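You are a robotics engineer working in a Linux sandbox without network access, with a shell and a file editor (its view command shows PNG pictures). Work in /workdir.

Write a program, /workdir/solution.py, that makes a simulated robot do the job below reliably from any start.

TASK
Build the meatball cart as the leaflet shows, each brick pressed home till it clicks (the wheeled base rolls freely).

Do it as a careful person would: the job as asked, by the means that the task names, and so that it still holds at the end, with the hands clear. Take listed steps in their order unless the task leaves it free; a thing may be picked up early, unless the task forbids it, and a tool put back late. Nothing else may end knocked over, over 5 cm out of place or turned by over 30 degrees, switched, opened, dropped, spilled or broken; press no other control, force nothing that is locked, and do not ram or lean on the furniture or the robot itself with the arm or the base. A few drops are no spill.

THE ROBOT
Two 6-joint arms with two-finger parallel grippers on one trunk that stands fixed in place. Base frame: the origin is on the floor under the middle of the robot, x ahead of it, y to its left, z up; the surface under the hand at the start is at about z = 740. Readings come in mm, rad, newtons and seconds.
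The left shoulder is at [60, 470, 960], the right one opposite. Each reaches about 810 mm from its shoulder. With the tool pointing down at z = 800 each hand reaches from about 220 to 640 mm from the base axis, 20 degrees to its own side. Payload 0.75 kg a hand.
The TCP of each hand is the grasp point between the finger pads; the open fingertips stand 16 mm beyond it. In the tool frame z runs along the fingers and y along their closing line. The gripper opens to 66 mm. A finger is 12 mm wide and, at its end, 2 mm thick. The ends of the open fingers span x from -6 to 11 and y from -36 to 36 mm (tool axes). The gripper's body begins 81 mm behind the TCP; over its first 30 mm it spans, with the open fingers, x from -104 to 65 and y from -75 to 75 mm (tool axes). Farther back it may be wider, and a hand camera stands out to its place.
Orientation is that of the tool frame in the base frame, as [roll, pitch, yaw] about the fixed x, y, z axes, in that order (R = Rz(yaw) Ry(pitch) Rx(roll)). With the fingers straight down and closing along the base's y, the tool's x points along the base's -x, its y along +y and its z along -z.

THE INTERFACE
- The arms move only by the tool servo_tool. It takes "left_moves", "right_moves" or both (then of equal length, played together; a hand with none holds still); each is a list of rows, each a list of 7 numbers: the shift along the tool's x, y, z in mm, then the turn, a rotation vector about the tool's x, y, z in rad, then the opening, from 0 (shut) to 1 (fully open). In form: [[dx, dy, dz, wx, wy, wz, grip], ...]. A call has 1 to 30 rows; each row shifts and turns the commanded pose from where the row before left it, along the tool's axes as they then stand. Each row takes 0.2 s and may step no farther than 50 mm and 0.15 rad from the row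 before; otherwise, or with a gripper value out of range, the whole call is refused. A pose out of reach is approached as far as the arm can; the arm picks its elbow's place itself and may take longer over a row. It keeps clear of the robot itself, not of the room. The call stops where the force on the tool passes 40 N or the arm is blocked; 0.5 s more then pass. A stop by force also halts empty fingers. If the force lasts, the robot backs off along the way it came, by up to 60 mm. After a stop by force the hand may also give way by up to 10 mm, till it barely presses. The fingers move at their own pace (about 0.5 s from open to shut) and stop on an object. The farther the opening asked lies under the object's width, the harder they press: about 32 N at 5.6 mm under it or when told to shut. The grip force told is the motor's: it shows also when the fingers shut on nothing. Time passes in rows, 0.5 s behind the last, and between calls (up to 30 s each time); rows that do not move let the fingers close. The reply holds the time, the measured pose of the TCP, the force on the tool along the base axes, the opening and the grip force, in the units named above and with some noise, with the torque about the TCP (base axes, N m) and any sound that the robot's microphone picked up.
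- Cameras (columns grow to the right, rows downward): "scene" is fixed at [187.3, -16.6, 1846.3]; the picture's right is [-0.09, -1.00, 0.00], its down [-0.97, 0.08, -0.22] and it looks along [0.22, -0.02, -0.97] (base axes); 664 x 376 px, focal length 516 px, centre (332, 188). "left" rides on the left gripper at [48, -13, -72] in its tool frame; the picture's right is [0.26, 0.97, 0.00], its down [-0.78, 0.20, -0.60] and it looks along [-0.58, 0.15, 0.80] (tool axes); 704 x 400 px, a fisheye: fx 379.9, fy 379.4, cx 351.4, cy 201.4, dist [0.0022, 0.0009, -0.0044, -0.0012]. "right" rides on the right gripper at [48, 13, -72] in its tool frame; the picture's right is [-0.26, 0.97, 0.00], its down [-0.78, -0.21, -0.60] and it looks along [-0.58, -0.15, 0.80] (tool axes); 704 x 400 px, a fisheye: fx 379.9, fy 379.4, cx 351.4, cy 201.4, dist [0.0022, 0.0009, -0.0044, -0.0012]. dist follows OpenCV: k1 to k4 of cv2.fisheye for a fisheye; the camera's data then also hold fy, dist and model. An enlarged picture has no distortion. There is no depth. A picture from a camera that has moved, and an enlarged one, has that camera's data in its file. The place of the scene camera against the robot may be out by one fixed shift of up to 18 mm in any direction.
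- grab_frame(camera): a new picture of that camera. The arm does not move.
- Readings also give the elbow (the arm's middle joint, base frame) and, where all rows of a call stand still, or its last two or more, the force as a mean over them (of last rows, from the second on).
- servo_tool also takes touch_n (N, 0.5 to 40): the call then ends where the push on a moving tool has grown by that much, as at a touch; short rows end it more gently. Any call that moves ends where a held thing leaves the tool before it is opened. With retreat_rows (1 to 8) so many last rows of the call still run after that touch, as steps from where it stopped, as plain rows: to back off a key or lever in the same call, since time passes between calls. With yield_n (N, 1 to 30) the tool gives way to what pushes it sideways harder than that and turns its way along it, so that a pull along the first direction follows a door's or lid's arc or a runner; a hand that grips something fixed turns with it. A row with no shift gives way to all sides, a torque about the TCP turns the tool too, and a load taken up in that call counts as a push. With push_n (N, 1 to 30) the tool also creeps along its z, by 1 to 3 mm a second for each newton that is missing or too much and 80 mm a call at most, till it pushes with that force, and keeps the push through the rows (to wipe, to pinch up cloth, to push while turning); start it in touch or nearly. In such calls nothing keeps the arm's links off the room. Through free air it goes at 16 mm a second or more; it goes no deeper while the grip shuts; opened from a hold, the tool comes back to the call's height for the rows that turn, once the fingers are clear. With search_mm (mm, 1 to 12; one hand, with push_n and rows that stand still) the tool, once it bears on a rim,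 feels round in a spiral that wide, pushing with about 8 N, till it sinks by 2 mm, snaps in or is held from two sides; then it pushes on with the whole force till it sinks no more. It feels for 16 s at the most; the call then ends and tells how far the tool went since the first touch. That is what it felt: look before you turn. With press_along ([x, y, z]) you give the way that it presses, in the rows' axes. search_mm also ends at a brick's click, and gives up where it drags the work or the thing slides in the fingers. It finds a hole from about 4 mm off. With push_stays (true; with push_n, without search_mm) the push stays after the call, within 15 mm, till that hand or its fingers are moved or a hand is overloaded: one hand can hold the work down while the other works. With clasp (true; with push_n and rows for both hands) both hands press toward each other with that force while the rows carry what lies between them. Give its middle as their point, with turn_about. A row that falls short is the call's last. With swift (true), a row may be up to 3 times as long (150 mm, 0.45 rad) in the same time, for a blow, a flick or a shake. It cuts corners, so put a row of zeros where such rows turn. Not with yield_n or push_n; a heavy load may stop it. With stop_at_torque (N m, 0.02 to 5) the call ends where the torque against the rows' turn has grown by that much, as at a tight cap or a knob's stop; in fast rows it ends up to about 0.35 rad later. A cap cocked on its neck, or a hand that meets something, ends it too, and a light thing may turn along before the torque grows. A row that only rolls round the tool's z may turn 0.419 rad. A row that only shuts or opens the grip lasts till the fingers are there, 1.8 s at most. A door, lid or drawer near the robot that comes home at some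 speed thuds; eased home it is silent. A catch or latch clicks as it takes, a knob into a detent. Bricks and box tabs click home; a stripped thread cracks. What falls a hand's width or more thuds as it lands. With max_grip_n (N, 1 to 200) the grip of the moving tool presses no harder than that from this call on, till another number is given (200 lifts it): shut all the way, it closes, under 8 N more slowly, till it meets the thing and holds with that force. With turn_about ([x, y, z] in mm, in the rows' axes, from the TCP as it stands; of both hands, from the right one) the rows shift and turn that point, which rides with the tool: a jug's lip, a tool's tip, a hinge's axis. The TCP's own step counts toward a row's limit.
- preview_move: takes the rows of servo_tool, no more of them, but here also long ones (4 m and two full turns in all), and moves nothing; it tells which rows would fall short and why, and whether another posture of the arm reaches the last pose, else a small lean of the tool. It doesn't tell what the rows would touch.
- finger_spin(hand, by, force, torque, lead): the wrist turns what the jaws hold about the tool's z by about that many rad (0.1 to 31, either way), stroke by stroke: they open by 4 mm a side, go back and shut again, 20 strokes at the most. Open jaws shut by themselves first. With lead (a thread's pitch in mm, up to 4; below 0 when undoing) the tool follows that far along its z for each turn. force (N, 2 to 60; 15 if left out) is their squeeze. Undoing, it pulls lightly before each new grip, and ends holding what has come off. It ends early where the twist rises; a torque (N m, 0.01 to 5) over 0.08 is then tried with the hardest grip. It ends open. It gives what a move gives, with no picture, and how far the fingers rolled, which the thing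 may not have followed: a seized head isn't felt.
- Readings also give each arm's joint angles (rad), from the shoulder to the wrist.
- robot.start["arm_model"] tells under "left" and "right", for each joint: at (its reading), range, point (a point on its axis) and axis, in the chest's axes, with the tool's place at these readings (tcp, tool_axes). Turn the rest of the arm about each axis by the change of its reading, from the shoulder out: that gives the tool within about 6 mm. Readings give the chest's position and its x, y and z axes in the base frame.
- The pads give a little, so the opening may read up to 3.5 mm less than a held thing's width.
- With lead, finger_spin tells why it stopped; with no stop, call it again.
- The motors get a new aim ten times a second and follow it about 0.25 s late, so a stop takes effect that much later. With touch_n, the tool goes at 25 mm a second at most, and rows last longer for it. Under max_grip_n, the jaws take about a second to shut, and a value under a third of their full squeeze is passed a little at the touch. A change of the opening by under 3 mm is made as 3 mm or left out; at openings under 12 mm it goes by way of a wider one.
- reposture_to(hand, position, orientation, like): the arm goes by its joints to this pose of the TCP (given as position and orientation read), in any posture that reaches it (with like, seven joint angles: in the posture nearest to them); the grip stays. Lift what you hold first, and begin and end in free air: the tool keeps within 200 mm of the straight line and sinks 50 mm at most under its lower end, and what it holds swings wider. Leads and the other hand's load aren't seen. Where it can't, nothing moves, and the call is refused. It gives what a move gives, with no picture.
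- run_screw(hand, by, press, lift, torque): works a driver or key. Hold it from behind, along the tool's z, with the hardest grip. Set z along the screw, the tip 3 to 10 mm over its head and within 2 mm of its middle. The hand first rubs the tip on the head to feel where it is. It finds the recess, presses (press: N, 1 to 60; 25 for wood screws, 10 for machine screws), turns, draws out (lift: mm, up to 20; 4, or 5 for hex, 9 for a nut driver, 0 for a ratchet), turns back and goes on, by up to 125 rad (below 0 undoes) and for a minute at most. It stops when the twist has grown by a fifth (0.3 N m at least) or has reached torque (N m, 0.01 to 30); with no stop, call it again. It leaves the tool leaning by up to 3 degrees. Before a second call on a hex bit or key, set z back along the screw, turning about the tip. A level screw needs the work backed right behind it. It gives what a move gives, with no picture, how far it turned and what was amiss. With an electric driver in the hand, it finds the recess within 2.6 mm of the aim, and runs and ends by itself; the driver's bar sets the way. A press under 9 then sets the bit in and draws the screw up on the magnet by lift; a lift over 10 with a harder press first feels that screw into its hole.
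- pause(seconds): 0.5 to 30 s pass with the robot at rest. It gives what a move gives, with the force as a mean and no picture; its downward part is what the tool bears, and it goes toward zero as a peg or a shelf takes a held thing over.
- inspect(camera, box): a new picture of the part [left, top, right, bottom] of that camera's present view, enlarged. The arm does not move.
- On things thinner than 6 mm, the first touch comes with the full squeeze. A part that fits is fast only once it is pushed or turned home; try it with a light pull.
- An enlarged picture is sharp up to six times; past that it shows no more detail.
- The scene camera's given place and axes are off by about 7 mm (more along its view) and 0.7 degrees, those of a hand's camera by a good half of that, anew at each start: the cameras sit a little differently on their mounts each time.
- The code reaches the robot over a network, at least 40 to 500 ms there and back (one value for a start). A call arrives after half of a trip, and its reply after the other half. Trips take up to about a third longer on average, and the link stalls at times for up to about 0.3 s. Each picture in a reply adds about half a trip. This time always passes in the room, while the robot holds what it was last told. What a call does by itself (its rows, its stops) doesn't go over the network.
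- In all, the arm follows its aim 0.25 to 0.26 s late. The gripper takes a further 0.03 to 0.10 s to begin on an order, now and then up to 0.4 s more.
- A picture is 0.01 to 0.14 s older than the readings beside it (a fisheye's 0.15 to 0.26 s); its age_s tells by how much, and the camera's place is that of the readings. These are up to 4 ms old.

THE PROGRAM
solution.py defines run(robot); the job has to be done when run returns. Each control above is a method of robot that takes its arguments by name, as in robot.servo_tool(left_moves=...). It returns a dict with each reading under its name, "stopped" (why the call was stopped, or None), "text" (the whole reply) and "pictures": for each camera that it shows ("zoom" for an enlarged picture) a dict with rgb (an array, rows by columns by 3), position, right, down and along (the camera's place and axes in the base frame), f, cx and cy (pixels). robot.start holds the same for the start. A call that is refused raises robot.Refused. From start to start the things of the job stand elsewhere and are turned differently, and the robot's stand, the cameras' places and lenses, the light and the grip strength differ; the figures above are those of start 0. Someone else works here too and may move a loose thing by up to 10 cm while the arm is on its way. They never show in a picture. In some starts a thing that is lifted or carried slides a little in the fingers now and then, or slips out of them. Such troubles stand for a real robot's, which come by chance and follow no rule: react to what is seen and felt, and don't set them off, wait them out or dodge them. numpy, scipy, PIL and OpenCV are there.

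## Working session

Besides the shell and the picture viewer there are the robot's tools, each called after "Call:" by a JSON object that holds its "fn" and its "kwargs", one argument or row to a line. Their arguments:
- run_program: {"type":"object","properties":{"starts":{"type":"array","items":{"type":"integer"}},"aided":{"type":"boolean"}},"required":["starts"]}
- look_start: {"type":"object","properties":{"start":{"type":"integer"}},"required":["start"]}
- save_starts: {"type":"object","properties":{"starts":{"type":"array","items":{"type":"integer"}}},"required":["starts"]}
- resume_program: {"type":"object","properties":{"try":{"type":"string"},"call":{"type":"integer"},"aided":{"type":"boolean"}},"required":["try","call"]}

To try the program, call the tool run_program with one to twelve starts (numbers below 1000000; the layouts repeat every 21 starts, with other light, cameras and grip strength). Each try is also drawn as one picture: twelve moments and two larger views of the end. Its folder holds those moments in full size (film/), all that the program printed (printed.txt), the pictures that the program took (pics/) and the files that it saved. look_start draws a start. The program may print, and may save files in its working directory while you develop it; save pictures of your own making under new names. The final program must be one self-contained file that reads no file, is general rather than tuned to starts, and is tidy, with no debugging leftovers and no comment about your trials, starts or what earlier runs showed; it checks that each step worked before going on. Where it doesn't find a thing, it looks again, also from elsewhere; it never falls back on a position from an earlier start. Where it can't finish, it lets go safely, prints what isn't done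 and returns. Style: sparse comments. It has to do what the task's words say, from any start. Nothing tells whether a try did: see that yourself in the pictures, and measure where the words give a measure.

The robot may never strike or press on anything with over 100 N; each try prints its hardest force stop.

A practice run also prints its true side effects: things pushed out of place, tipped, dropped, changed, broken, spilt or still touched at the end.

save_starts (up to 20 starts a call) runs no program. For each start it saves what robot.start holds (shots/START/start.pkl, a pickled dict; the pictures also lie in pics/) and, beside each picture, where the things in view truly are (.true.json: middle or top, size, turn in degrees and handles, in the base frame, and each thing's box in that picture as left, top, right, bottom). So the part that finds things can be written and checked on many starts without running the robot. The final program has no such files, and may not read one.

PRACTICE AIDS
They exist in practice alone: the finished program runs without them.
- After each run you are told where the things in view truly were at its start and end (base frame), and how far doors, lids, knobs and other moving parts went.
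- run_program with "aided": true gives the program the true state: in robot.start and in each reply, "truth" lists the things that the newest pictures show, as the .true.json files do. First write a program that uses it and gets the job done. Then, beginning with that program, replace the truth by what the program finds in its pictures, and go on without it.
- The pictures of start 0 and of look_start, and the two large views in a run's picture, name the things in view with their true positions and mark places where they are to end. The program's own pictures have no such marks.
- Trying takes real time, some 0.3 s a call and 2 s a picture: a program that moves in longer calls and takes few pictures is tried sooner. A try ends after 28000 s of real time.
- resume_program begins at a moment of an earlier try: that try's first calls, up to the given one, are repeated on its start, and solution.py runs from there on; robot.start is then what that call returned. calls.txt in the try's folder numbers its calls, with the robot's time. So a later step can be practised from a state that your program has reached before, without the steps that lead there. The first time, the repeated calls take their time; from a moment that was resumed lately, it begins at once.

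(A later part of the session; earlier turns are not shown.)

```bash
cd /workdir; cat src/5_arm.py src/6_hand.py
```

```text
# ---------------------------------------------------------------- the arms

OPEN = 66.0
TIPS = shift(4.5, 0, 14.5)
DOWN = rot(EY * np.pi)
REACH, STRETCH = 576.0, 598.0

# What the readings may be off by: the arm's stand, its joints, its tool, and what changes with the posture.
ERRORS = np.array([3, 3, 3, 0.004, 0.004, 0.001, 0.015, 0.015, 0.02, 0.05, 0.05, 0.05,
                   2, 2, 2, 0.008, 0.008, 0.008, 0.6, 0.6, 0.8, 0.002, 0.002, 0.002])


def finger_outline(opening, side, depth, across=2):
    """Points round a finger at some depth behind its tip, in the frame of the fingertips."""
    return [(x, side * (opening / 2 + y), -depth) for x in np.linspace(5 + 0.183 * depth, -5 - 0.371 * depth, across)
            for y in (0.102 * depth, 1.7 + 0.4625 * depth)]


def finger_shape(opening):
    shape = Shape()
    for side in (-1, 1):
        c = np.array(finger_outline(opening, side, 0) + finger_outline(opening, side, 76))
        shape.add_hull(c)
        for a, b, part in ((0, 2, 1), (0, 2, 1), (2, 6, 0.52), (1, 5, 0.28)):
            shape.add_line(c[a], c[a] + (c[b] - c[a]) * part)
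    return shape


@functools.cache
def hand_points(opening):
    """Points on the fingers and on the gripper's rail, camera and housing."""
    points = [p for side in (-1, 1) for depth in (0, 2, 4, 7, 10, 14, 18, 23, 28, 34, 42, 52, 64, 76)
              for p in finger_outline(opening, side, depth, 4)]
    for x0, x1, y, z0, z1 in ((-35, 26, opening / 2 + 30, -66, -85), (-42, 26, 76, -96, -135),
                              (38, 62, 28, -82, -116), (-126, -42, 26, -110, -162)):
        grid = [np.linspace(a, b, int((b - a) / 20) + 2) for a, b in ((x0, x1), (-y, y))]
        points += [*itertools.product(*grid, [z0]), *box_corners(x0, x1, -y, y, z1, z1)[::2]]
    return np.array(points)


class Arm:
    """Kinematics in six angles: azimuth, shoulder, elbow, forearm roll, wrist pitch, tool roll."""

    def __init__(self, model, chest):
        shoulder, elbow, wrist = (np.array(model["point"][i]) for i in (1, 3, 5))
        self.shoulder = shoulder + chest
        self.lengths = [np.linalg.norm(b - a) for a, b in
                        ((shoulder, elbow), (elbow, wrist), (wrist, np.array(model["tcp"])))]
        self.correct(np.zeros(len(ERRORS)))

    def correct(self, errors):
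        self.errors = errors
        self.stand = shift(*self.shoulder) @ from_twist(errors[:6]) @ shift(*-self.shoulder)
        self.tool = TIPS @ from_twist(errors[12:18] + errors[18:])

    def chain(self, q):
        """The tool's pose, and each joint's axis and place."""
        R, p, axes, places = np.eye(3), self.shoulder, [], []
        for angle, axis, length in zip(q, (EZ, EY, EY, EZ, EY, EZ), (0, *self.lengths[:2], 0, self.lengths[2], 0)):
            axes.append(R @ axis)
            places.append(p)
            R = R @ rot(axis * angle)
            p = p + R[:, 2] * length
        return pose(R, p), np.array(axes), np.array(places)

    def wrist(self, T):
        return T[:3, 3] - self.lengths[2] * T[:3, 2] - self.shoulder

    def angles(self, T):
        w, (a, b, _) = self.wrist(T), self.lengths
        bend = np.arccos(np.clip((w @ w - a * a - b * b) / (2 * a * b), -1, 1))
        lean = np.arctan2(np.hypot(w[0], w[1]), w[2]) - np.arctan2(b * np.sin(bend), a + b * np.cos(bend))
        azimuth = np.arctan2(w[1], w[0])
        M = (rot(EZ * azimuth) @ rot(EY * (lean + bend))).T @ T[:3, :3]
        return np.array([azimuth, lean, bend, np.arctan2(M[1, 2], M[0, 2]),
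                         np.arccos(np.clip(M[2, 2], -1, 1)), np.arctan2(M[2, 1], -M[2, 0])])

    def tips(self, q):
        """Where the fingertips truly are at these readings."""
        return self.stand @ self.chain(q + self.errors[6:12])[0] @ self.tool

    def joints(self, X):
        return self.angles(inv(self.stand) @ X @ inv(self.tool)) - self.errors[6:12]

    def levers(self, q, point):
        """How a point that rides on the hand shifts and turns with each of the errors."""
        T, axes, places = self.chain(q + self.errors[6:12])
        tips = T @ self.tool

        def turns(about, through):
            return np.c_[np.cross(about, point - through), about]

        def free(R, origin):
            return np.vstack([np.c_[R.T, np.zeros((3, 3))], turns(R.T, origin)])

        tool = free(tips[:3, :3], tips[:3, 3])
        return np.vstack([free(np.eye(3), self.shoulder), turns(axes, places), tool, tool]).T

    def extent(self, X):
        return np.linalg.norm(self.wrist(inv(self.stand) @ X @ inv(self.tool)))

    def reaches(self, X, reach=REACH):
        if not 165 < self.extent(X) < reach:
            return False
        q = self.joints(X)
        return abs(q[0]) < 1.9 and q[1] < 1.36 and abs(q[3]) < 1.4 and 0.25 < q[4] < 2.1 and abs(q[5]) < 2.9

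    def polar(self, X):
        """Azimuth, radius and height of the fingertips, their tilt and their roll: for smooth travel."""
        d = X[:3, 3] - self.shoulder
        azimuth = np.arctan2(d[1], d[0])
        R = rot(-EZ * azimuth) @ X[:3, :3]
        tilt = unit(np.cross(-EZ, R[:, 2])) * np.arccos(np.clip(-R[2, 2], -1, 1))
        roll = self.joints(X)[5]
        roll += wrap(yaw_of((rot(tilt) @ DOWN).T @ R) - roll)
        return np.array([azimuth, np.hypot(d[0], d[1]), X[2, 3], tilt[0], tilt[1], roll])

    def from_polar(self, v):
        turn = rot(EZ * v[0])
        return pose(turn @ rot((v[3], v[4], 0)) @ DOWN @ rot(EZ * v[5]), self.shoulder * (1, 1, 0) + turn @ (v[1], 0, v[2]))


# ---------------------------------------------------------------- moving a hand

# How far the aim of each joint leads its reading at rest, and by how much friction widens that.
SAG = np.array([0, -19, -4, 0, -2, 0]) * 1e-3
FRICTION = np.array([4, 13, 7, 5, 7, 6]) * 1e-3
# How far the aims of shoulder and elbow have to lead for each N mm of load.
GIVE = np.array([0, 1 / 230, 1 / 200, 0, 0, 0]) * 1e-3
JOINTS = np.arange(6)


class Trouble(Exception):
    """Something went otherwise than planned; the step is taken up again."""


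def rows_needed(A, B, step, turn):
    gap = gap_between(A, B)
    return max(np.linalg.norm(gap[:3]) / step, np.linalg.norm(gap[3:]) / turn)


def eased(curve, step):
    """Poses along a curve that start and end gently, at most step mm apart."""
    probes = [curve(t) for t in np.linspace(0, 1, 7)]
    n = int(np.ceil(6 * max(rows_needed(A, B, step, 0.13) for A, B in zip(probes, probes[1:])))) + 2
    pace = np.minimum(np.minimum(np.arange(n) + 1.5, np.arange(n)[::-1] + 0.6), 2.4)
    return [curve(t) for t in np.cumsum(pace) / pace.sum()]


class Hand:
    def __init__(self, robot, side):
        self.robot, self.side, self.reply = robot, side, robot.start
        self.outward = 1 if side == "left" else -1
        self.arm = Arm(robot.start["arm_model"][side], np.array(robot.start["chest position"]))
        self.leads = np.array([SAG - FRICTION, SAG + FRICTION])
        self.aim, self.grip, self.adrift = self.q, self.opening, True
        self.mounts = []
        self.fingers = None  # the fingertips in the camera's frame
        self.load, self.hold = None, None  # the kind of part held, and its pose in the fingertips' frame

    @property
    def read(self):
        turn = Rotation.from_euler("xyz", self.reply[self.side + "_orientation"])
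        return pose(turn.as_matrix(), self.reply[self.side + "_position"])

    @property
    def q(self):
        return self.arm.angles(self.read)

    @property
    def tips(self):
        return self.arm.tips(self.q)

    @property
    def opening(self):
        return self.reply[self.side + "_opening"]

    @property
    def force(self):
        return np.array(self.reply[self.side + "_contact_force"])

    def play(self, aims):
        """Sends the hand through joint aims, one row each where the rows allow it."""
        rows, here = [], self.arm.chain(self.aim)[0]
        for aim in aims:
            n = int(rows_needed(here, self.arm.chain(aim)[0], 48, 0.143)) + 1
            for q in np.linspace(self.aim, aim, n + 1)[1:]:
                there = self.arm.chain(q)[0]
                rows.append([*twist(inv(here) @ there).tolist(), float(np.clip(self.grip / OPEN, 0, 1))])
                here = there
            self.aim = aim
        for first in range(0, len(rows), 30):
            self.reply = self.robot.servo_tool(**{self.side + "_moves": rows[first:first + 30]})
            if self.reply["stopped"]:
                self.aim, self.adrift = self.q, True
                raise Trouble(self.reply["stopped"])

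    def anchor(self):
        """Makes the commanded pose known again; needs free air."""
        T = self.arm.chain(self.q + SAG)[0]
        self.reply = self.robot.reposture_to(
            hand=self.side, position=T[:3, 3].tolist(), like=list(self.reply[self.side + "_joint angles"]),
            orientation=Rotation.from_matrix(T[:3, :3]).as_euler("xyz").tolist())
        self.aim, self.adrift = self.arm.angles(T), False

    def follow(self, path, still=0):
        """Takes the fingertips through poses, each joint's aim leading it by what its friction takes."""
        qs = np.array([self.q] + [self.arm.joints(X) for X in path])
        lead, aims, run = (self.aim - qs[0]).clip(*self.leads), [], np.zeros(6)
        for q, change in zip(qs[1:], np.diff(qs, axis=0)):
            run = np.where(run * change < 0, 0, run) + change
            lead = np.where(np.abs(run) > 0.002, self.leads[(run > 0).astype(int), JOINTS], lead)
            aims.append(q + lead)
        self.play(aims + aims[-1:] * still)
        trace("lead", self.side, self.q, run, lead, self.aim - self.q, gap_between(self.tips, path[-1]), still)  # dbg
        learned = (np.abs(run) > 0.02) * 0.4 * (self.aim - self.q - lead).clip(-0.008, 0.008)
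        self.leads[(run > 0).astype(int), JOINTS] += learned * (not self.adrift)
        self.leads = np.sort(self.leads, axis=0)

    def glide(self, X, step=12.0, still=0):
        start = self.tips
        self.follow(eased(lambda t: between(start, X, t), step), still)

    def creep(self, X, across, height=0.8, at=np.eye(4), size=15.0, tries=22):
        """Brings a frame on the hand, of this size, to within so many mm of where the fingertips' pose X puts it."""
        weight = np.array([1, 1, 0.5, 25, 25, max(size, 25)])
        for n in range(tries):
            miss = gap_between(self.tips @ at, X @ at)
            if (np.hypot(*miss[:2]) < across and abs(miss[2]) < height and abs(miss[5]) * size < across
                    and np.hypot(*miss[3:5]) < 0.012 + 0.01 * across):
                trace("crept", self.side, n, miss, across)  # dbg
                return True
            J = self.arm.levers(self.q, (self.tips @ at)[:3, 3])[:, 6:12] * weight[:, None]
            step = np.linalg.solve(J.T @ J + np.eye(6) * 15 ** 2, J.T @ (miss * weight))
            slack = self.leads[(step > 0).astype(int), JOINTS] - (self.aim - self.q)
            needed = (slack * step > 0) & (np.abs(step) * np.linalg.norm(J, axis=0) > 0.6 * across)
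            self.play([self.aim + 0.7 * step + 0.4 * slack * needed])
        trace("crept", self.side, tries, miss, across)  # dbg
        return False

    def bear_down(self, newtons):
        """Adds to the downward push, in such a way that the soft arm does not drift sideways."""
        lever = self.arm.levers(self.q, self.tips[:3, 3])[2, 6:12]
        self.play([self.aim - lever * GIVE * newtons])

        self.grip = opening
        self.play([self.aim])

    def picture(self):
        pic = Picture(self.robot.inspect(camera=self.side, box=[150, 0, 550, 400])["pictures"]["zoom"])
        self.mounts.append(twist(inv(self.read) @ pic.T))
        pic.q = self.arm.angles(pic.T @ inv(from_twist(np.median(self.mounts, 0))))
        pic.opening = self.opening
        pic.call = trace("call")  # dbg
        return pic

    def find_fingers(self, pics):
        """Learns from the fingers' outline how the camera sits on the hand."""
        shape, grid = finger_shape(pics[0].opening), np.arange(-13.5, 13.6, 1.5)
        shape.planes = []
        told = inv(from_twist(np.median(self.mounts, 0))) @ TIPS
        poses, doubt = told @ pose_grid(list(itertools.product(grid, repeat=3)), [EZ * 0]), spread(9, 9, 9, *[0.01] * 3)
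        best = max((search(pic, shape, told, poses, (), doubt, 4) for pic in pics[:3]), key=lambda fit: fit.support)
        fits = [refine(pic, shape, best.T, (), told, doubt) for pic in pics]
        fits = sorted(fits, key=lambda fit: -fit.support)[:4]
        self.fingers = told @ from_twist(np.mean([twist(inv(told) @ fit.T) for fit in fits], 0))
        note("fingers", self.side, [round(f.support, 2) for f in fits], twist(inv(told) @ self.fingers)[:3], np.std([f.T[:3, 3] for f in fits], 0))  # dbg

    def blockers(self, pic):
        held = [(self.load.shape, self.fingers @ self.hold)] if self.load else []
        return [(finger_shape(pic.opening), self.fingers)] + held

    def outline(self, opening=None):
        """Points on the hand and its load, in the fingertips' frame."""
        points = hand_points(round(self.opening if opening is None else opening, 1))
        return np.vstack([points, apply(self.hold, self.load.shape.points[::3])]) if self.load else points
```

```bash
cd /workdir; cat src/7_scene.py src/9_job.py dev/load.py dev/show.py solution.py
```

```text
# ---------------------------------------------------------------- what is where

CELL, CORNER, CELLS = 5.0, np.array([0.0, -1000.0]), (240, 400)
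LEAFLET_WIDTH, LEAFLET_HEIGHT, LEAFLET_LEAN = 420.0, 275.0, 0.38


def cells_of(points):
    index = ((np.asarray(points)[..., :2] - CORNER) // CELL).astype(int).clip(0, np.array(CELLS) - 1)
    return index[..., 0], index[..., 1]


def nearest_turn(W, like, period):
    """W, turned by its part's symmetry so that it is most like another pose."""
    turn = yaw_of(inv(W) @ like)
    return W @ flat(0, 0, 0, turn - wrap(turn, period))


def level(W):
    return flat(W[0, 3], W[1, 3], TABLE, yaw_of(W))


class Part:
    def __init__(self, kind, W):
        self.kind, self.pose, self.votes = kind, W, {}

    @property
    def blocks(self):
        return placed_blocks(self.kind.blocks, self.pose)


class Scene:
    """The table, the leaflet and the loose parts. One Kalman filter holds the parts' poses and both arms' errors."""

    def __init__(self, hands):
        self.hands, self.parts = hands, []
        self.stock = list(STOCK)  # what ought to stand on the table
        self.last_seen = {}
        self.cover = spread(*ERRORS, *ERRORS)
        self.postures = [np.zeros(6) for _ in hands]
        self.inset = None  # how far each cell lies inside the table's edge
        self.leaflet, self.leaflet_half = None, 0.0

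    def slot(self, owner):
        if isinstance(owner, Hand):
            return self.hands.index(owner) * len(ERRORS) + np.arange(len(ERRORS))
        return 2 * len(ERRORS) + 3 * self.parts.index(owner) + np.arange(3)

    def add(self, kind, W):
        self.parts.append(Part(kind, level(W)))
        self.cover = block_diag(self.cover, spread(40, 40, 0.5))
        return self.parts[-1]

    def remove(self, part):
        self.cover = np.delete(np.delete(self.cover, self.slot(part), 0), self.slot(part), 1)
        self.parts.remove(part)
        self.last_seen[part.kind] = part.pose

    def loosen(self, part, mm):
        self.cover[self.slot(part), self.slot(part)] += np.square([mm, mm, mm / 40])

    def of_kind(self, kind):
        return [part for part in self.parts if part.kind is kind]

    def missing(self):
        return [kind for kind in dict.fromkeys(self.stock) if len(self.of_kind(kind)) < self.stock.count(kind)]

    def sensitivity(self, hand, q, point, part=None):
        H = np.zeros((6, len(self.cover)))
        H[:, self.slot(hand)] = hand.arm.levers(q, point)
        if part:
            H[[0, 1, 5], self.slot(part)] = -1
        return H

    def doubt(self, hand, q, part):
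        """How far off a part may appear, in mm."""
        H = self.sensitivity(hand, q, part.pose[:3, 3], part)[:2]
        return np.sqrt(np.trace(H @ self.cover @ H.T))

    def absorb(self, hand, pic, part, fit):
        """Corrects the filter by one sighting."""
        camera = hand.arm.tips(pic.q) @ inv(hand.fingers)
        seen = camera @ fit.T
        miss = gap_between(nearest_turn(seen, part.pose, part.kind.period), part.pose)
        miss[5] *= part.kind.nx > 1
        ray = np.r_[seen[:3, 3] - camera[:3, 3], 0, 0, 0]
        by_size = 0.3 * np.linalg.norm(ray) / (pic.f * np.hypot(*part.kind.half))
        noise = (3 * both_axes(seen[:3, :3]) @ fit.cover @ both_axes(seen[:3, :3]).T
                 + np.outer(ray, ray) * by_size ** 2 + spread(0.15, 0.15, 0.2, 0.004, 0.004, 0.002))
        H = self.sensitivity(hand, pic.q, seen[:3, 3], part)

        def surprise():
            return miss @ np.linalg.solve(H @ self.cover @ H.T + noise, miss)

        if surprise() > 25:
            self.loosen(part, 1 + np.hypot(*miss[:2]) + 40 * abs(miss[5]))
        trace("absorb", pic.call, hand.side, part.kind.name, fit.support, fit.quality, miss, surprise(), np.linalg.norm(ray))  # dbg
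        gain = np.linalg.solve(H @ self.cover @ H.T + noise * max(1, surprise() / 6), H @ self.cover).T
        change = gain @ miss
        self.cover -= gain @ H @ self.cover
        self.cover = (self.cover + self.cover.T) / 2
        for each in self.hands:
            each.arm.correct(each.arm.errors + change[self.slot(each)])
        for each in self.parts:
            x, y, turn = change[self.slot(each)]
            each.pose = pose(rot(EZ * turn) @ each.pose[:3, :3], each.pose[:3, 3] + (x, y, 0))

    def view(self, hand, pic):
        """The picture from where the filter puts its camera, with what lies off the table masked."""
        n, wobble = self.hands.index(hand), self.slot(hand)[18:]
        keep = np.exp(-np.linalg.norm(pic.q - self.postures[n]) / 0.5)
        self.postures[n] = pic.q
        self.cover[wobble] *= keep
        self.cover[:, wobble] *= keep
        self.cover[wobble, wobble] += (1 - keep ** 2) * ERRORS[18:] ** 2
        hand.arm.correct(np.r_[hand.arm.errors[:18], hand.arm.errors[18:] * keep])
        camera = hand.arm.tips(pic.q) @ inv(hand.fingers)
        H = self.sensitivity(hand, pic.q, camera[:3, 3])[2:5]
        sigma = np.sqrt(np.diag(H @ self.cover @ H.T)) / (camera[2, 3] - TABLE, 1, 1)
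        view = View(pic, camera, min(0.045, 0.005 + 1.5 * sigma.max()), hand.blockers(pic))
        if self.inset is not None:
            ground = view.ground()
            view.mask_out((self.inset[cells_of(ground)] <= 0) | (self.leaflet_gaps(ground) < -3))
        return view

    def list_parts(self, hand, pic):
        """Adds to the candidates what one picture of the survey shows."""
        view = self.view(hand, pic)
        for fit in sorted(view.detect(KINDS), key=lambda fit: (STOCK.count(fit.kind), -fit.count)):
            if view.slack > 0.025 and (fit.kind.ny == 1 or fit.quality < 0.7):
                continue
            W = hand.arm.tips(pic.q) @ inv(hand.fingers) @ fit.T
            gaps = [apart(W, part.pose) / (12 + min(40, 3 * self.doubt(hand, pic.q, part)) * (part.kind is fit.kind))
                    for part in self.parts]
            part = self.parts[np.argmin(gaps)] if min(gaps, default=1) < 1 else self.add(fit.kind, W)
            for kind, vote in fit.votes.items():
                part.votes[kind] = part.votes.get(kind, 0) + vote
            if part.kind is not fit.kind and max(part.votes, key=part.votes.get) is fit.kind:
                part.kind, part.pose = fit.kind, level(W)
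                self.loosen(part, 10)
            if part.kind is fit.kind:
                self.absorb(hand, pic, part, fit)
        return view

    def take_stock(self):
        """Keeps the candidates that best make up the leaflet's parts."""
        votes = np.array([[part.votes.get(kind, 0) for kind in STOCK] for part in self.parts]).reshape(-1, len(STOCK))
        chosen = {self.parts[a]: STOCK[b] for a, b in zip(*linear_sum_assignment(-votes)) if votes[a, b] > 0.35}
        for part in list(self.parts):
            note("  ", part.kind.name, part.pose[:2, 3].round(), round(np.degrees(yaw_of(part.pose))), {k.name[:9]: round(float(v), 1) for k, v in part.votes.items()}, "" if chosen.get(part) is part.kind else "-> " + (chosen[part].name if part in chosen else "dropped")) if chosen.get(part) is not part.kind else 0  # dbg
            if part not in chosen:
                self.remove(part)
            elif part.kind is not chosen[part]:
                part.kind = chosen[part]
                self.loosen(part, 6)

    def chart(self, views):
        """Finds the table's top and the foot of the leaflet."""
        wood, rim = np.zeros(CELLS, bool), np.zeros(CELLS, bool)
        for view in views:
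            ground = view.ground()
            near = np.linalg.norm(ground - view.camera[:3, 3], axis=-1) < 800
            wood[cells_of(ground[swell(view.wood, -2) & near])] = True
            for blob in blobs(swell(swell(view.colour["white"], 2), -2)):
                if blob.sum() > 1800:
                    rim[cells_of(ground[blob & near & swell(view.wood, 5)])] = True
        top = max(blobs(swell(swell(wood, -2), 2)), key=np.sum)
        hull = cv2.convexHull(np.argwhere(top)[:, ::-1].astype(np.int32))
        top = cv2.fillConvexPoly(np.zeros(CELLS, np.uint8), hull, 1)
        self.inset = cv2.distanceTransform(swell(top, 1).astype(np.uint8), cv2.DIST_L2, 5) * CELL
        points = (np.argwhere(rim) + 0.5) * CELL + CORNER
        points = points[points[:, 0] > 420]
        while len(points) > 20:
            lines = [(np.sum(np.abs(depths - d) < 4), yaw, d) for yaw in np.arange(-0.4, 0.41, 0.01)
                     for depths in [points @ (np.cos(yaw), np.sin(yaw))]
                     for d in [np.argmax(np.bincount((depths / 4).astype(int).clip(0))) * 4 + 2]]
            count, yaw, d = max(lines)
            if count < 20:
                break
            local = apply(inv(flat(0, 0, 0, yaw) @ shift(d)), np.c_[points, np.zeros(len(points))])
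            low, high = np.percentile(local[np.abs(local[:, 0]) < 4, 1], (1, 99))
            self.leaflet = flat(0, 0, 0, yaw) @ shift(d - 3, (low + high) / 2, TABLE)
            self.leaflet_half = LEAFLET_WIDTH / 2 + abs(LEAFLET_WIDTH - high + low) / 2 + 5
            points = points[local[:, 0] < -25]

    def learn(self, shots):
        """Calibrates the arms on the survey's pictures, then reads the pictures again."""
        for hand, pic in shots:
            self.list_parts(hand, pic)
            pic.gradients.clear()
        self.chart(self.view(hand, pic) for hand, pic in shots)
        for part in list(self.parts):
            self.remove(part)
        self.cover *= 2
        for hand, pic in shots:
            self.list_parts(hand, pic)
            pic.gradients.clear()
        self.take_stock()

    def study(self, hand, pic, focus=None):
        """Brings the parts in a picture up to date. Returns their fits."""
        view, fits = self.view(hand, pic), {}
        if focus in self.parts:
            self.loosen(focus, 1.0)
        for part in sorted(self.parts, key=lambda part: part is not focus):
            shown = view.cover(part.kind, part.pose) & ~view.covered & ~view.taken
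            if shown.sum() < 60:
                continue
            span = 1.5 * np.clip(round(1 + 1.3 * self.doubt(hand, pic.q, part)), 2, 5)
            fit = view.fit(part.kind, part.pose, span, np.array([-1.5, 0, 1.5]) / np.hypot(*part.kind.half), view.taken, 2)
            trace("track", pic.call, part.kind, fit.T, fit.support, fit.quality, fit.count, fit.share, part is focus, view.blockers)  # dbg
            if fit.quality > 0.5 or (fit.support > 0.6 and fit.count > 35 and part is focus):
                fits[part] = fit
                view.taken |= swell(fit.mask, 2)
            elif share(view.wood, shown) > 0.7 and shown.sum() > 0.4 * fit.mask.sum() and fit.share > 0.3:
                note("gone:", part.kind.name, part.pose[:2, 3].round(), pic.call)  # dbg
                self.remove(part)
            else:
                view.taken |= shown & (fit.share < 0.4)
        for fit in view.detect(list(dict.fromkeys(self.stock))):
            others = sorted((part for part in self.of_kind(fit.kind) if part not in fits), key=lambda p: apart(p.pose, fit.pose))
            there = [part for part in self.parts if apart(part.pose, fit.pose) < 12]
            if others and others[0] in there:
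                part = others[0]
            elif fit.quality < 0.68 or any(part in fits or part.kind in fit.votes for part in there):
                continue
            elif fit.kind in self.missing():
                part = self.add(fit.kind, fit.pose)
            elif others and apart(others[0].pose, fit.pose) < 130:
                part = others[0]
            else:
                continue
            note("found:", part.kind.name, part.pose[:2, 3].round(), "->", fit.pose[:2, 3].round(), round(fit.quality, 2), pic.call)  # dbg
            trace("track", pic.call, part.kind, fit.T, fit.support, fit.quality, fit.count, fit.share, part is focus, view.blockers)  # dbg
            self.loosen(part, apart(part.pose, fit.pose) + 5)
            part.pose = nearest_turn(level(fit.pose), part.pose, part.kind.period)
            fits[part] = fit
        for part, fit in fits.items():
            self.absorb(hand, pic, part, fit)
        return fits

    def leaflet_gaps(self, points):
        if self.leaflet is None:
            return np.full(np.shape(points)[:-1], 1000.0)
        x, y, z = np.moveaxis(apply(inv(self.leaflet), points), -1, 0)
        face = z * np.sin(LEAFLET_LEAN) - x * np.cos(LEAFLET_LEAN)
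        return np.maximum.reduce([face, np.abs(y) - self.leaflet_half, z - LEAFLET_HEIGHT])

    def blocks(self, without=None):
        return np.vstack([np.zeros((0, 7))] + [part.blocks for part in self.parts if part is not without])

    def clearance(self, points, blocks):
        """The least distance of some points from the blocks and the leaflet, up to 25 mm."""
        gap = min(25.0, self.leaflet_gaps(points).min() - 3)
        points = points[points[:, 2] < blocks[:, 6].max(initial=0) + 25]
        if len(points):
            size = np.hypot(blocks[:, 3:4], blocks[:, 4:5]) + 25
            near = ((blocks[:, :2] + size > points[:, :2].min(0)) & (blocks[:, :2] - size < points[:, :2].max(0))).all(1)
            gap = block_gaps(points, blocks[near & (blocks[:, 6] + 25 > points[:, 2].min())]).min(initial=gap)
        return gap

    def route(self, hand, goal, margin):
        """Waypoints, in the arm's polar terms, of the lowest clear way to a pose."""
        arm, outline, blocks = hand.arm, hand.outline(), self.blocks()
        a, b = arm.polar(hand.tips), arm.polar(goal)

        def clear(v, w):
            count = 2 + int(np.abs((v - w) * (max(v[1], w[1]), 1, 1, 130, 130, 130)).max() / 12)
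            for X in map(arm.from_polar, np.linspace(v, w, count)):
                points = apply(X, outline)
                if (min(self.clearance(points, blocks), points[:, 2].min() - TABLE) < margin
                        or not 150 < arm.extent(X) < STRETCH):
                    return False
            return True

        for radius, height in itertools.product((1000, 450, 330), np.arange(min(a[2], b[2]), 1080, 10)):
            ends = [np.r_[v[:2], max(v[2], height), v[3:]] for v in (a, b)]
            way = [ends[0], *(np.r_[v[0], min(v[1], radius), v[2:]] for v in ends), ends[1]]
            if all(clear(v, w) for v, w in zip(way, way[1:])):
                return [a, *way, b]
        raise Trouble("no clear way for the " + hand.side + " hand")


# ---------------------------------------------------------------- the job

def lookouts(radius, tilt, azimuths):
    return [(azimuth, radius, 1050, 0, tilt, 0) for azimuth in azimuths]


# For the left arm; the right one's are mirrored.
PARK = (0.3, 333, 1050, 0, 0.44, 0)
SURVEY = lookouts(333, 0.44, (0.3, -0.12, -0.54, -0.92, -1.25)) + lookouts(450, 0.3, (-0.85, -0.5, -0.1))
SECOND_LOOKS = lookouts(280, 0.5, (0.1, -0.33, -0.73, -1.1)) + lookouts(430, 0.35, (-1.05, -0.68, -0.3, 0.15))


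class Job:
    def __init__(self, robot):
        self.hands = [Hand(robot, side) for side in ("left", "right")]
        self.scene = Scene(self.hands)

    def lookout(self, hand, place):
        return hand.arm.from_polar(np.array(place) * (hand.outward, 1, 1, 1, 1, 1))

    def travel(self, hand, goal, still=0):
        """Goes to a pose over whatever is in between; the other hand makes room first."""
        way = self.scene.route(hand, goal, 14)
        path = [X for v, w in zip(way, way[1:]) if np.abs((v - w) * (300, 1, 1, 100, 100, 100)).max() > 0.5
                for X in eased(lambda t: hand.arm.from_polar(v + (w - v) * t), 35 if hand.load else 45)] or [goal]
        other = self.hands[hand is self.hands[0]]
        if min(apart(X, other.tips) for X in path) < 340 and apart(other.tips, self.lookout(other, PARK)) > 30:
            self.park(other)
        hand.follow(path, still)

    def park(self, hand):
        way = self.scene.route(hand, self.lookout(hand, PARK), 14)
        hand.follow([X for v, w in zip(way, way[1:]) if np.abs(v - w).max() > 0.01
                     for X in eased(lambda t: hand.arm.from_polar(v + (w - v) * t), 45)])

    def survey(self):
        shots = []
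        for hand in self.hands:
            hand.grip = OPEN
            hand.anchor()
            self.park(hand)
        for hand in self.hands:
            pics = []
            for place in SURVEY:
                self.travel(hand, self.lookout(hand, place), still=2)
                pics.append(hand.picture())
            hand.find_fingers(pics)
            shots += [(hand, pic) for pic in pics]
        trace("shots", shots)  # dbg
        self.scene.learn(shots)
import glob,os,pickle,time,json
import numpy as np
np.set_printoptions(precision=2,suppress=True,linewidth=200)
TRACE=[];CALLS=[0]
np.set_printoptions(legacy='1.25')
def note(*a):
    with open('notes.txt','a') as f: print(f'[{CALLS[0]}]',*a,file=f)
def trace(what,*a):
    if what=='call': return CALLS[0]
    if what=='track': a=(a[0],a[1].name if a[1].name!='cart' else len(a[1].bulk)-5,*a[2:-1],[(None if n==0 else [k.name for k in KINDS if k.shape is s][:1],T) for n,(s,T) in enumerate(a[-1])])
    if what=='shots': a=([(h.side,p.call,p.q,p.opening,h.fingers) for h,p in a[0]],)
    TRACE.append((what,CALLS[0],*a))
for _f in sorted(glob.glob(globals().get('SRC','/workdir/src')+'/*.py')):
    exec(compile(open(_f).read(),_f,'exec'),globals())
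class Counted:
    def __init__(s,robot): s._r=robot;s.start=robot.start;s.Refused=robot.Refused
    def __getattr__(s,n):
        f=getattr(s._r,n)
        def call(*a,**k):
            CALLS[0]+=1;r=f(*a,**k)
            if n!='inspect': TRACE.append(('reply',CALLS[0],n,{a:b for a,b in r.items() if a not in('pictures','text')}))
            if r.get('heard'): note('heard',r['heard'])
            return r
        return call
def save_trace(robot): pickle.dump(dict(trace=TRACE,start={k:v for k,v in robot.start.items() if k!='pictures'}),open('trace.pkl','wb'))
def load_pic(run,call):
    calls=[int(l.split()[0]) for l in open(run+'/calls.txt') if 'inspect' in l]
    f=sorted(glob.glob(run+'/pics/*_zoom.png'),key=lambda f:int(os.path.basename(f).split('_')[0]))[calls.index(call)]
    d=json.load(open(f[:-3]+'json'));d['rgb']=cv2.imread(f)[:,:,::-1]
    p=Picture(d);p.call=call;return p
def overlay(pic,items,scale=1.0,crop=None):
    im=pic.rgb.copy()
    if scale!=1: im=cv2.resize(im,None,fx=scale,fy=scale,interpolation=cv2.INTER_CUBIC)
    for it in items:
        shape,T=it[:2]; bl=it[2] if len(it)>2 else ()
        P,t,k=visible_edges(pic,shape,T,bl)
        for (u,v),kk in zip(pic.project(apply(T,P)),k):
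            cv2.circle(im,(int(((u+.5)*scale-.5)*16),int(((v+.5)*scale-.5)*16)),14,[(0,255,0),(255,0,255),(0,255,255),(255,255,0)][kk],-1,cv2.LINE_AA,4)
    return im
def sheet(ims,out,cols=3):
    h=max(i.shape[0] for i in ims);w=max(i.shape[1] for i in ims)
    W=np.zeros((h*((len(ims)+cols-1)//cols),w*cols,3),np.uint8)
    for n,i in enumerate(ims): W[n//cols*h:n//cols*h+i.shape[0],n%cols*w:n%cols*w+i.shape[1]]=i
    cv2.imwrite(out,W[:,:,::-1])
NAMES={'dark grey wheeled base':BASE,'blue two-by-four brick':BLUE,'white one-by-four brick':BAR,'light green round brick':GREEN,'yellow three-by-four building plate':COUNTER,'grey round brick':GREY,'black two-by-two building plate':LID,'orange two-by-two brick':ORANGE,'white round brick':BOWLS,'red round brick':CHILLI,'brown round brick':SOY,'white one-by-four window frame':WINDOW,'red two-by-eight building plate':ROOF,'red two-by-three sloped brick':SLOPE}
def truth(start):
    seen={}
    for c in ['scene','left','right']:
        for t in json.load(open(f'/workdir/shots/{start}/pics/000_{c}.true.json'))['things']: seen[(t['name'],tuple(t['centre']))]=t
    return [(NAMES[t['name']],flat(*t['centre'][:2],740,np.radians(t['yaw']))) for t in seen.values()]

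BYNAME={k.name:k for k in KINDS}
def cart_at(n):
    k=BASE
    for _,kind,T in LEAFLET[:n]: k=k.joined(kind,T)
    return k
def kind_of(x): return BYNAME[x] if isinstance(x,str) else cart_at(x)
def load_trace(run): return pickle.load(open(run+'/trace.pkl','rb'))['trace']
# show.py run calls [o=overlay] [z=zoom on focus]
import sys
exec(open('/workdir/dev/load.py').read())
ims=[];opt=sys.argv[-1] if not sys.argv[-1][0].isdigit() else '';args=sys.argv[1:-1] if opt else sys.argv[1:]
for run,calls in zip(args[::2],args[1::2]):
  run=glob.glob(f'/workdir/runs/{run}*')[0];TR=load_trace(run)
  for c in map(int,calls.split(',')):
    pic=load_pic(run,c);T=[t for t in TR if t[0]=='track' and t[2]==c]
    items=[(kind_of(t[3]).shape,t[4]) for t in T]+[(kind_of(t[3]).shape,t[4]) for t in TR if t[0]=='held' and t[2]==c]
    sc=2 if 'z' in opt else 1
    im=overlay(pic,items if 'o' in opt else [],sc)
    if 'g' in opt: im=(255*(im/255.)**.6).astype(np.uint8)
    if 'z' in opt:
        f=[(kind_of(t[3]),t[4]) for t in TR if t[0]=='held' and t[2]==c]+[(kind_of(t[3]),t[4]) for t in T if t[9]]
        u,v=(pic.project(apply(f[0][1],[0,0,f[0][0].height/2]))*2).clip(250,1408-250).astype(int) if f else (704,704);im=im[v-250:v+250,u-250:u+250].copy()
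    if 's' in opt: im=cv2.resize(im,None,fx=.7,fy=.7,interpolation=cv2.INTER_AREA)
    cv2.putText(im,str(c),(5,25),0,.9,(255,255,0),2);ims.append(im)
sheet(ims,'/tmp/s.png',min(len(ims),4 if ('z' in opt or 's' in opt) else 3))
exec(open('/workdir/dev/load.py').read())
def run(robot):
    try: main(Counted(robot))
    finally: save_trace(robot)
def main(robot):
    t=time.process_time()
    J=Job(robot);J.survey();S=J.scene
    note('cpu',time.process_time()-t,'missing',[k.name for k in S.missing()],'leaflet',S.leaflet[:2,3],yaw_of(S.leaflet),S.leaflet_half)
    for h in J.hands: note(h.arm.errors[:18]*np.array([1,1,1,1e3,1e3,1e3]+[1e3]*6+[1,1,1,1e3,1e3,1e3]))
    trace('parts',[(p.kind.name,p.pose) for p in S.parts],S.inset)
    for k in (CHILLI,SOY,SLOPE,WINDOW,GREEN,LID,BASE):
        for p in S.of_kind(k)[:1]:
            h=min(J.hands,key=lambda h:np.hypot(*(p.pose[:2,3]-h.arm.shoulder[:2])))
            d=p.pose[:2,3]-h.arm.shoulder[:2];az=np.arctan2(d[1],d[0]);r=np.hypot(*d)
            for roll,up,tilt,back in ((0,25,0,0),(2,12,0,0),(-2,12,0,0),(2.8,15,-.4,0)):
                X=h.arm.from_polar([az,r,740+k.height+up,0,tilt,roll])@shift(back)
                if not h.arm.reaches(X) or S.clearance(apply(X,h.outline()),S.blocks())<8: continue
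                J.travel(h,X,still=2);f=S.study(h,h.picture(),p)
                note(k.name,[(q.kind.name[:9],round(g.quality,2)) for q,g in f.items()])
    note('cpu',time.process_time()-t)
```

```bash
cd /workdir; ls runs dev; ls runs/009*; tail -30 runs/009*/printed.txt; ls start0/pics; cat runs/012_start0/printed.txt | tail -30
```

```text
dev:
__pycache__
load.py
show.py
t1.py
t10.py
t11.py
t12.py
t13.py
t14.py
t15.py
t16.py
t17.py
t18.py
t19.py
t2.py
t20.py
t3.py
t4.py
t5.py
t6.py
t7.py
t8.py
t9.py
xhand.py
xlib.py

runs:
002_start1
003_start0
004_start0
005_start0
006_start18
007_start18
008_start18
009_start18
010_start18
011_start0
011_start11
011_start16
011_start5
011_start6
011_start9
012_start0
012_start6
calls.txt
film
film.png
log.pkl
pics
printed.txt
solution.py
   creep 2 [-0.85 -1.21  0.28  0.06  0.05 -0.15]
   creep 3 [-0.95 -1.21  0.38  0.06  0.05 -0.15]
   creep 4 [-0.96 -1.21  0.49  0.04  0.1  -0.26]
   creep 5 [-0.38 -1.2   0.35  0.03 -0.2   0.09]
   creep 6 [ 0.12  0.2   0.16  0.01 -0.16 -0.02]
   crept 6 [ 0.12  0.2   0.16  0.01 -0.16 -0.02]
      miss [ 0.93  1.2  -5.23 -0.01 -0.12 -0.14] [-0.8  0.   3.4] []
      miss [ 0.98  1.05 -4.02 -0.21 -0.24 -0.13] [-7.1  5.7  6.6] []
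      miss [ 0.88  1.15 -3.92 -0.21 -0.25 -0.13] [ 2.  -1.5  8. ] []
      miss [ 0.56  1.76 -3.23  0.06  0.04 -0.04] [ 3.  -2.  10.4] []
      miss [ 0.81  1.37 -3.15  0.   -0.16 -0.03] [ 1.9 -0.1 13.1] []
   find 0.73 60 [407.78 154.72 740.94] [-0.17 -0.09 -0.08]
   inhand 0.86 188 [-0.03  0.05  0.13] [0.38 0.31 0.21]
 * brick on base [0.03 0.   3.34] [ 0.09  0.88 90.32] [ 0.2 -0.9 14.2]
      miss [ 0.81  1.37 -3.15  0.   -0.16 -0.03] [-3.6  3.2 13.6] []
      miss [ 0.95  0.96 -2.84 -0.09 -0.25 -0.03] [-2.   2.3 15.5] []
      miss [ 1.07  0.34 -1.94 -0.18 -0.34 -0.03] [ 0.5 -0.3 16.6] []
      miss [ 0.97 -0.05 -1.16 -0.15 -0.44 -0.03] [ 5.9 -4.  19.3] []
      miss [ 0.97 -0.05 -1.16 -0.15 -0.44 -0.03] [ 1.7 -0.3 20.6] []
      miss [ 1.07 -0.25 -1.16 -0.15 -0.44 -0.03] [ 3.2 -1.5 22.1] []
      miss [ 1.47 -0.89 -0.93 -0.24 -0.35 -0.04] [ 5.3 -3.7 24.9] []
      miss [ 1.71 -1.39 -0.64 -0.31 -0.49  0.02] [-1.8  2.8 26.5] []
   EXTRA {'heard': 'click'}
      miss [ 1.6  -1.9  -0.24 -0.31 -0.48  0.02] [ 6.2 -4.5 30. ] ['heard: click']
      miss [ 1.63 -2.11 -0.13 -0.42 -0.52 -0.03] [ 3.5 -1.  31.6] []
      miss [ 1.63 -2.2  -0.13 -0.42 -0.53 -0.15] [ 4.2 -1.9 35.2] []
   find 0.76 54 [407.46 159.01 740.76] [ 0.78 -0.52  0.47]
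   inhand 0.86 186 [ 0.13 -0.08  0.4 ] [-0.09 -0.88  0.22]
 * brick on base [0.2  0.05 0.16] [-0.2   0.22 89.96] [ 4.9 -0.9 35.8]
open t 45.8 stop None F [ 2.  -1.9  4.2] open 45.4 grip 0.1 | []
000_left.json
000_left.png
000_right.json
000_right.png
000_scene.json
000_scene.png
[36]    grey round brick [575. -10.] 0 {'grey roun': 0.2} -> dropped
[36]    red sloped brick [ 318. -294.] 2 {'red slope': 0.2} -> dropped
[36]    red sloped brick [ 395. -296.] 179 {'red slope': 0.6} -> dropped
[36] cpu 27.598870521 missing [] leaflet [634.1   35.18] 0.04000000000000037 217.39217943904868
[36] [  0.84   0.09  -1.3   -2.53   1.34   0.08  17.29  -1.47   3.21 -22.52  23.16 -12.82   1.23   0.86   0.72   2.7   -3.22  -0.09]
[36] [ -1.8   -0.64  -2.02   0.02  -0.92   0.02   4.91  -0.63  -1.18  24.12 -37.47  -5.57   0.58   0.17   0.81  -2.89  -3.19  -0.26]
[38] gone: red 1x1 round brick [261. 176.] 38
[38] found: red 1x1 round brick [295. 216.] -> [295. 216.] 0.69 38
[38] red 1x1 round brick [('orange 2x', np.float64(0.88)), ('window fr', np.float64(0.83)), ('red slope', np.float64(0.61)), ('red 1x1 r', np.float64(0.69))]
[40] red 1x1 round brick []
[43] red 1x1 round brick [('white 1x4', np.float64(0.87)), ('blue 2x4 ', np.float64(0.9)), ('red 1x1 r', np.float64(0.81))]
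[46] brown 1x1 round brick [('brown 1x1', np.float64(0.65)), ('wheeled b', np.float64(0.95)), ('yellow 3x', np.float64(0.94)), ('black 2x2', np.float64(0.7))]
[48] brown 1x1 round brick [('brown 1x1', np.float64(0.77)), ('black 2x2', np.float64(0.81)), ('window fr', np.float64(0.66)), ('red 2x8 p', np.float64(0.82)), ('green rou', np.float64(0.88))]
[51] brown 1x1 round brick [('brown 1x1', np.float64(0.71)), ('orange 2x', np.float64(0.94))]
[54] brown 1x1 round brick [('brown 1x1', np.float64(0.78))]
[56] red sloped brick [('red slope', np.float64(0.7))]
[58] red sloped brick [('red slope', np.float64(0.64)), ('white 2x2', np.float64(0.58)), ('blue 2x4 ', np.float64(0.96))]
[61] red sloped brick [('red slope', np.float64(0.62))]
[64] window frame [('window fr', np.float64(0.89)), ('wheeled b', np.float64(0.9))]
[66] window frame [('window fr', np.float64(0.74)), ('red slope', np.float64(0.7))]
[69] window frame [('window fr', np.float64(0.9)), ('white 2x2', np.float64(0.94)), ('blue 2x4 ', np.float64(0.93))]
[72] green round brick [('green rou', np.float64(0.81)), ('black 2x2', np.float64(0.6)), ('window fr', np.float64(0.85))]
[74] green round brick [('green rou', np.float64(0.64)), ('orange 2x', np.float64(0.87)), ('blue 2x4 ', np.float64(0.95))]
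[77] green round brick [('green rou', np.float64(0.74)), ('red 2x8 p', np.float64(0.77))]
[80] black 2x2 plate [('black 2x2', np.float64(0.82))]
[82] black 2x2 plate [('black 2x2', np.float64(0.7)), ('window fr', np.float64(0.76)), ('red 2x8 p', np.float64(0.6)), ('green rou', np.float64(0.8))]
[85] found: red sloped brick [347.  21.] -> [352.  16.] 0.43 85
[85] black 2x2 plate [('black 2x2', np.float64(0.62)), ('orange 2x', np.float64(0.95)), ('brown 1x1', np.float64(0.82)), ('red slope', np.float64(0.43))]
[88] black 2x2 plate [('black 2x2', np.float64(0.7)), ('green rou', np.float64(0.62))]
[88] cpu 31.958470669999997
```

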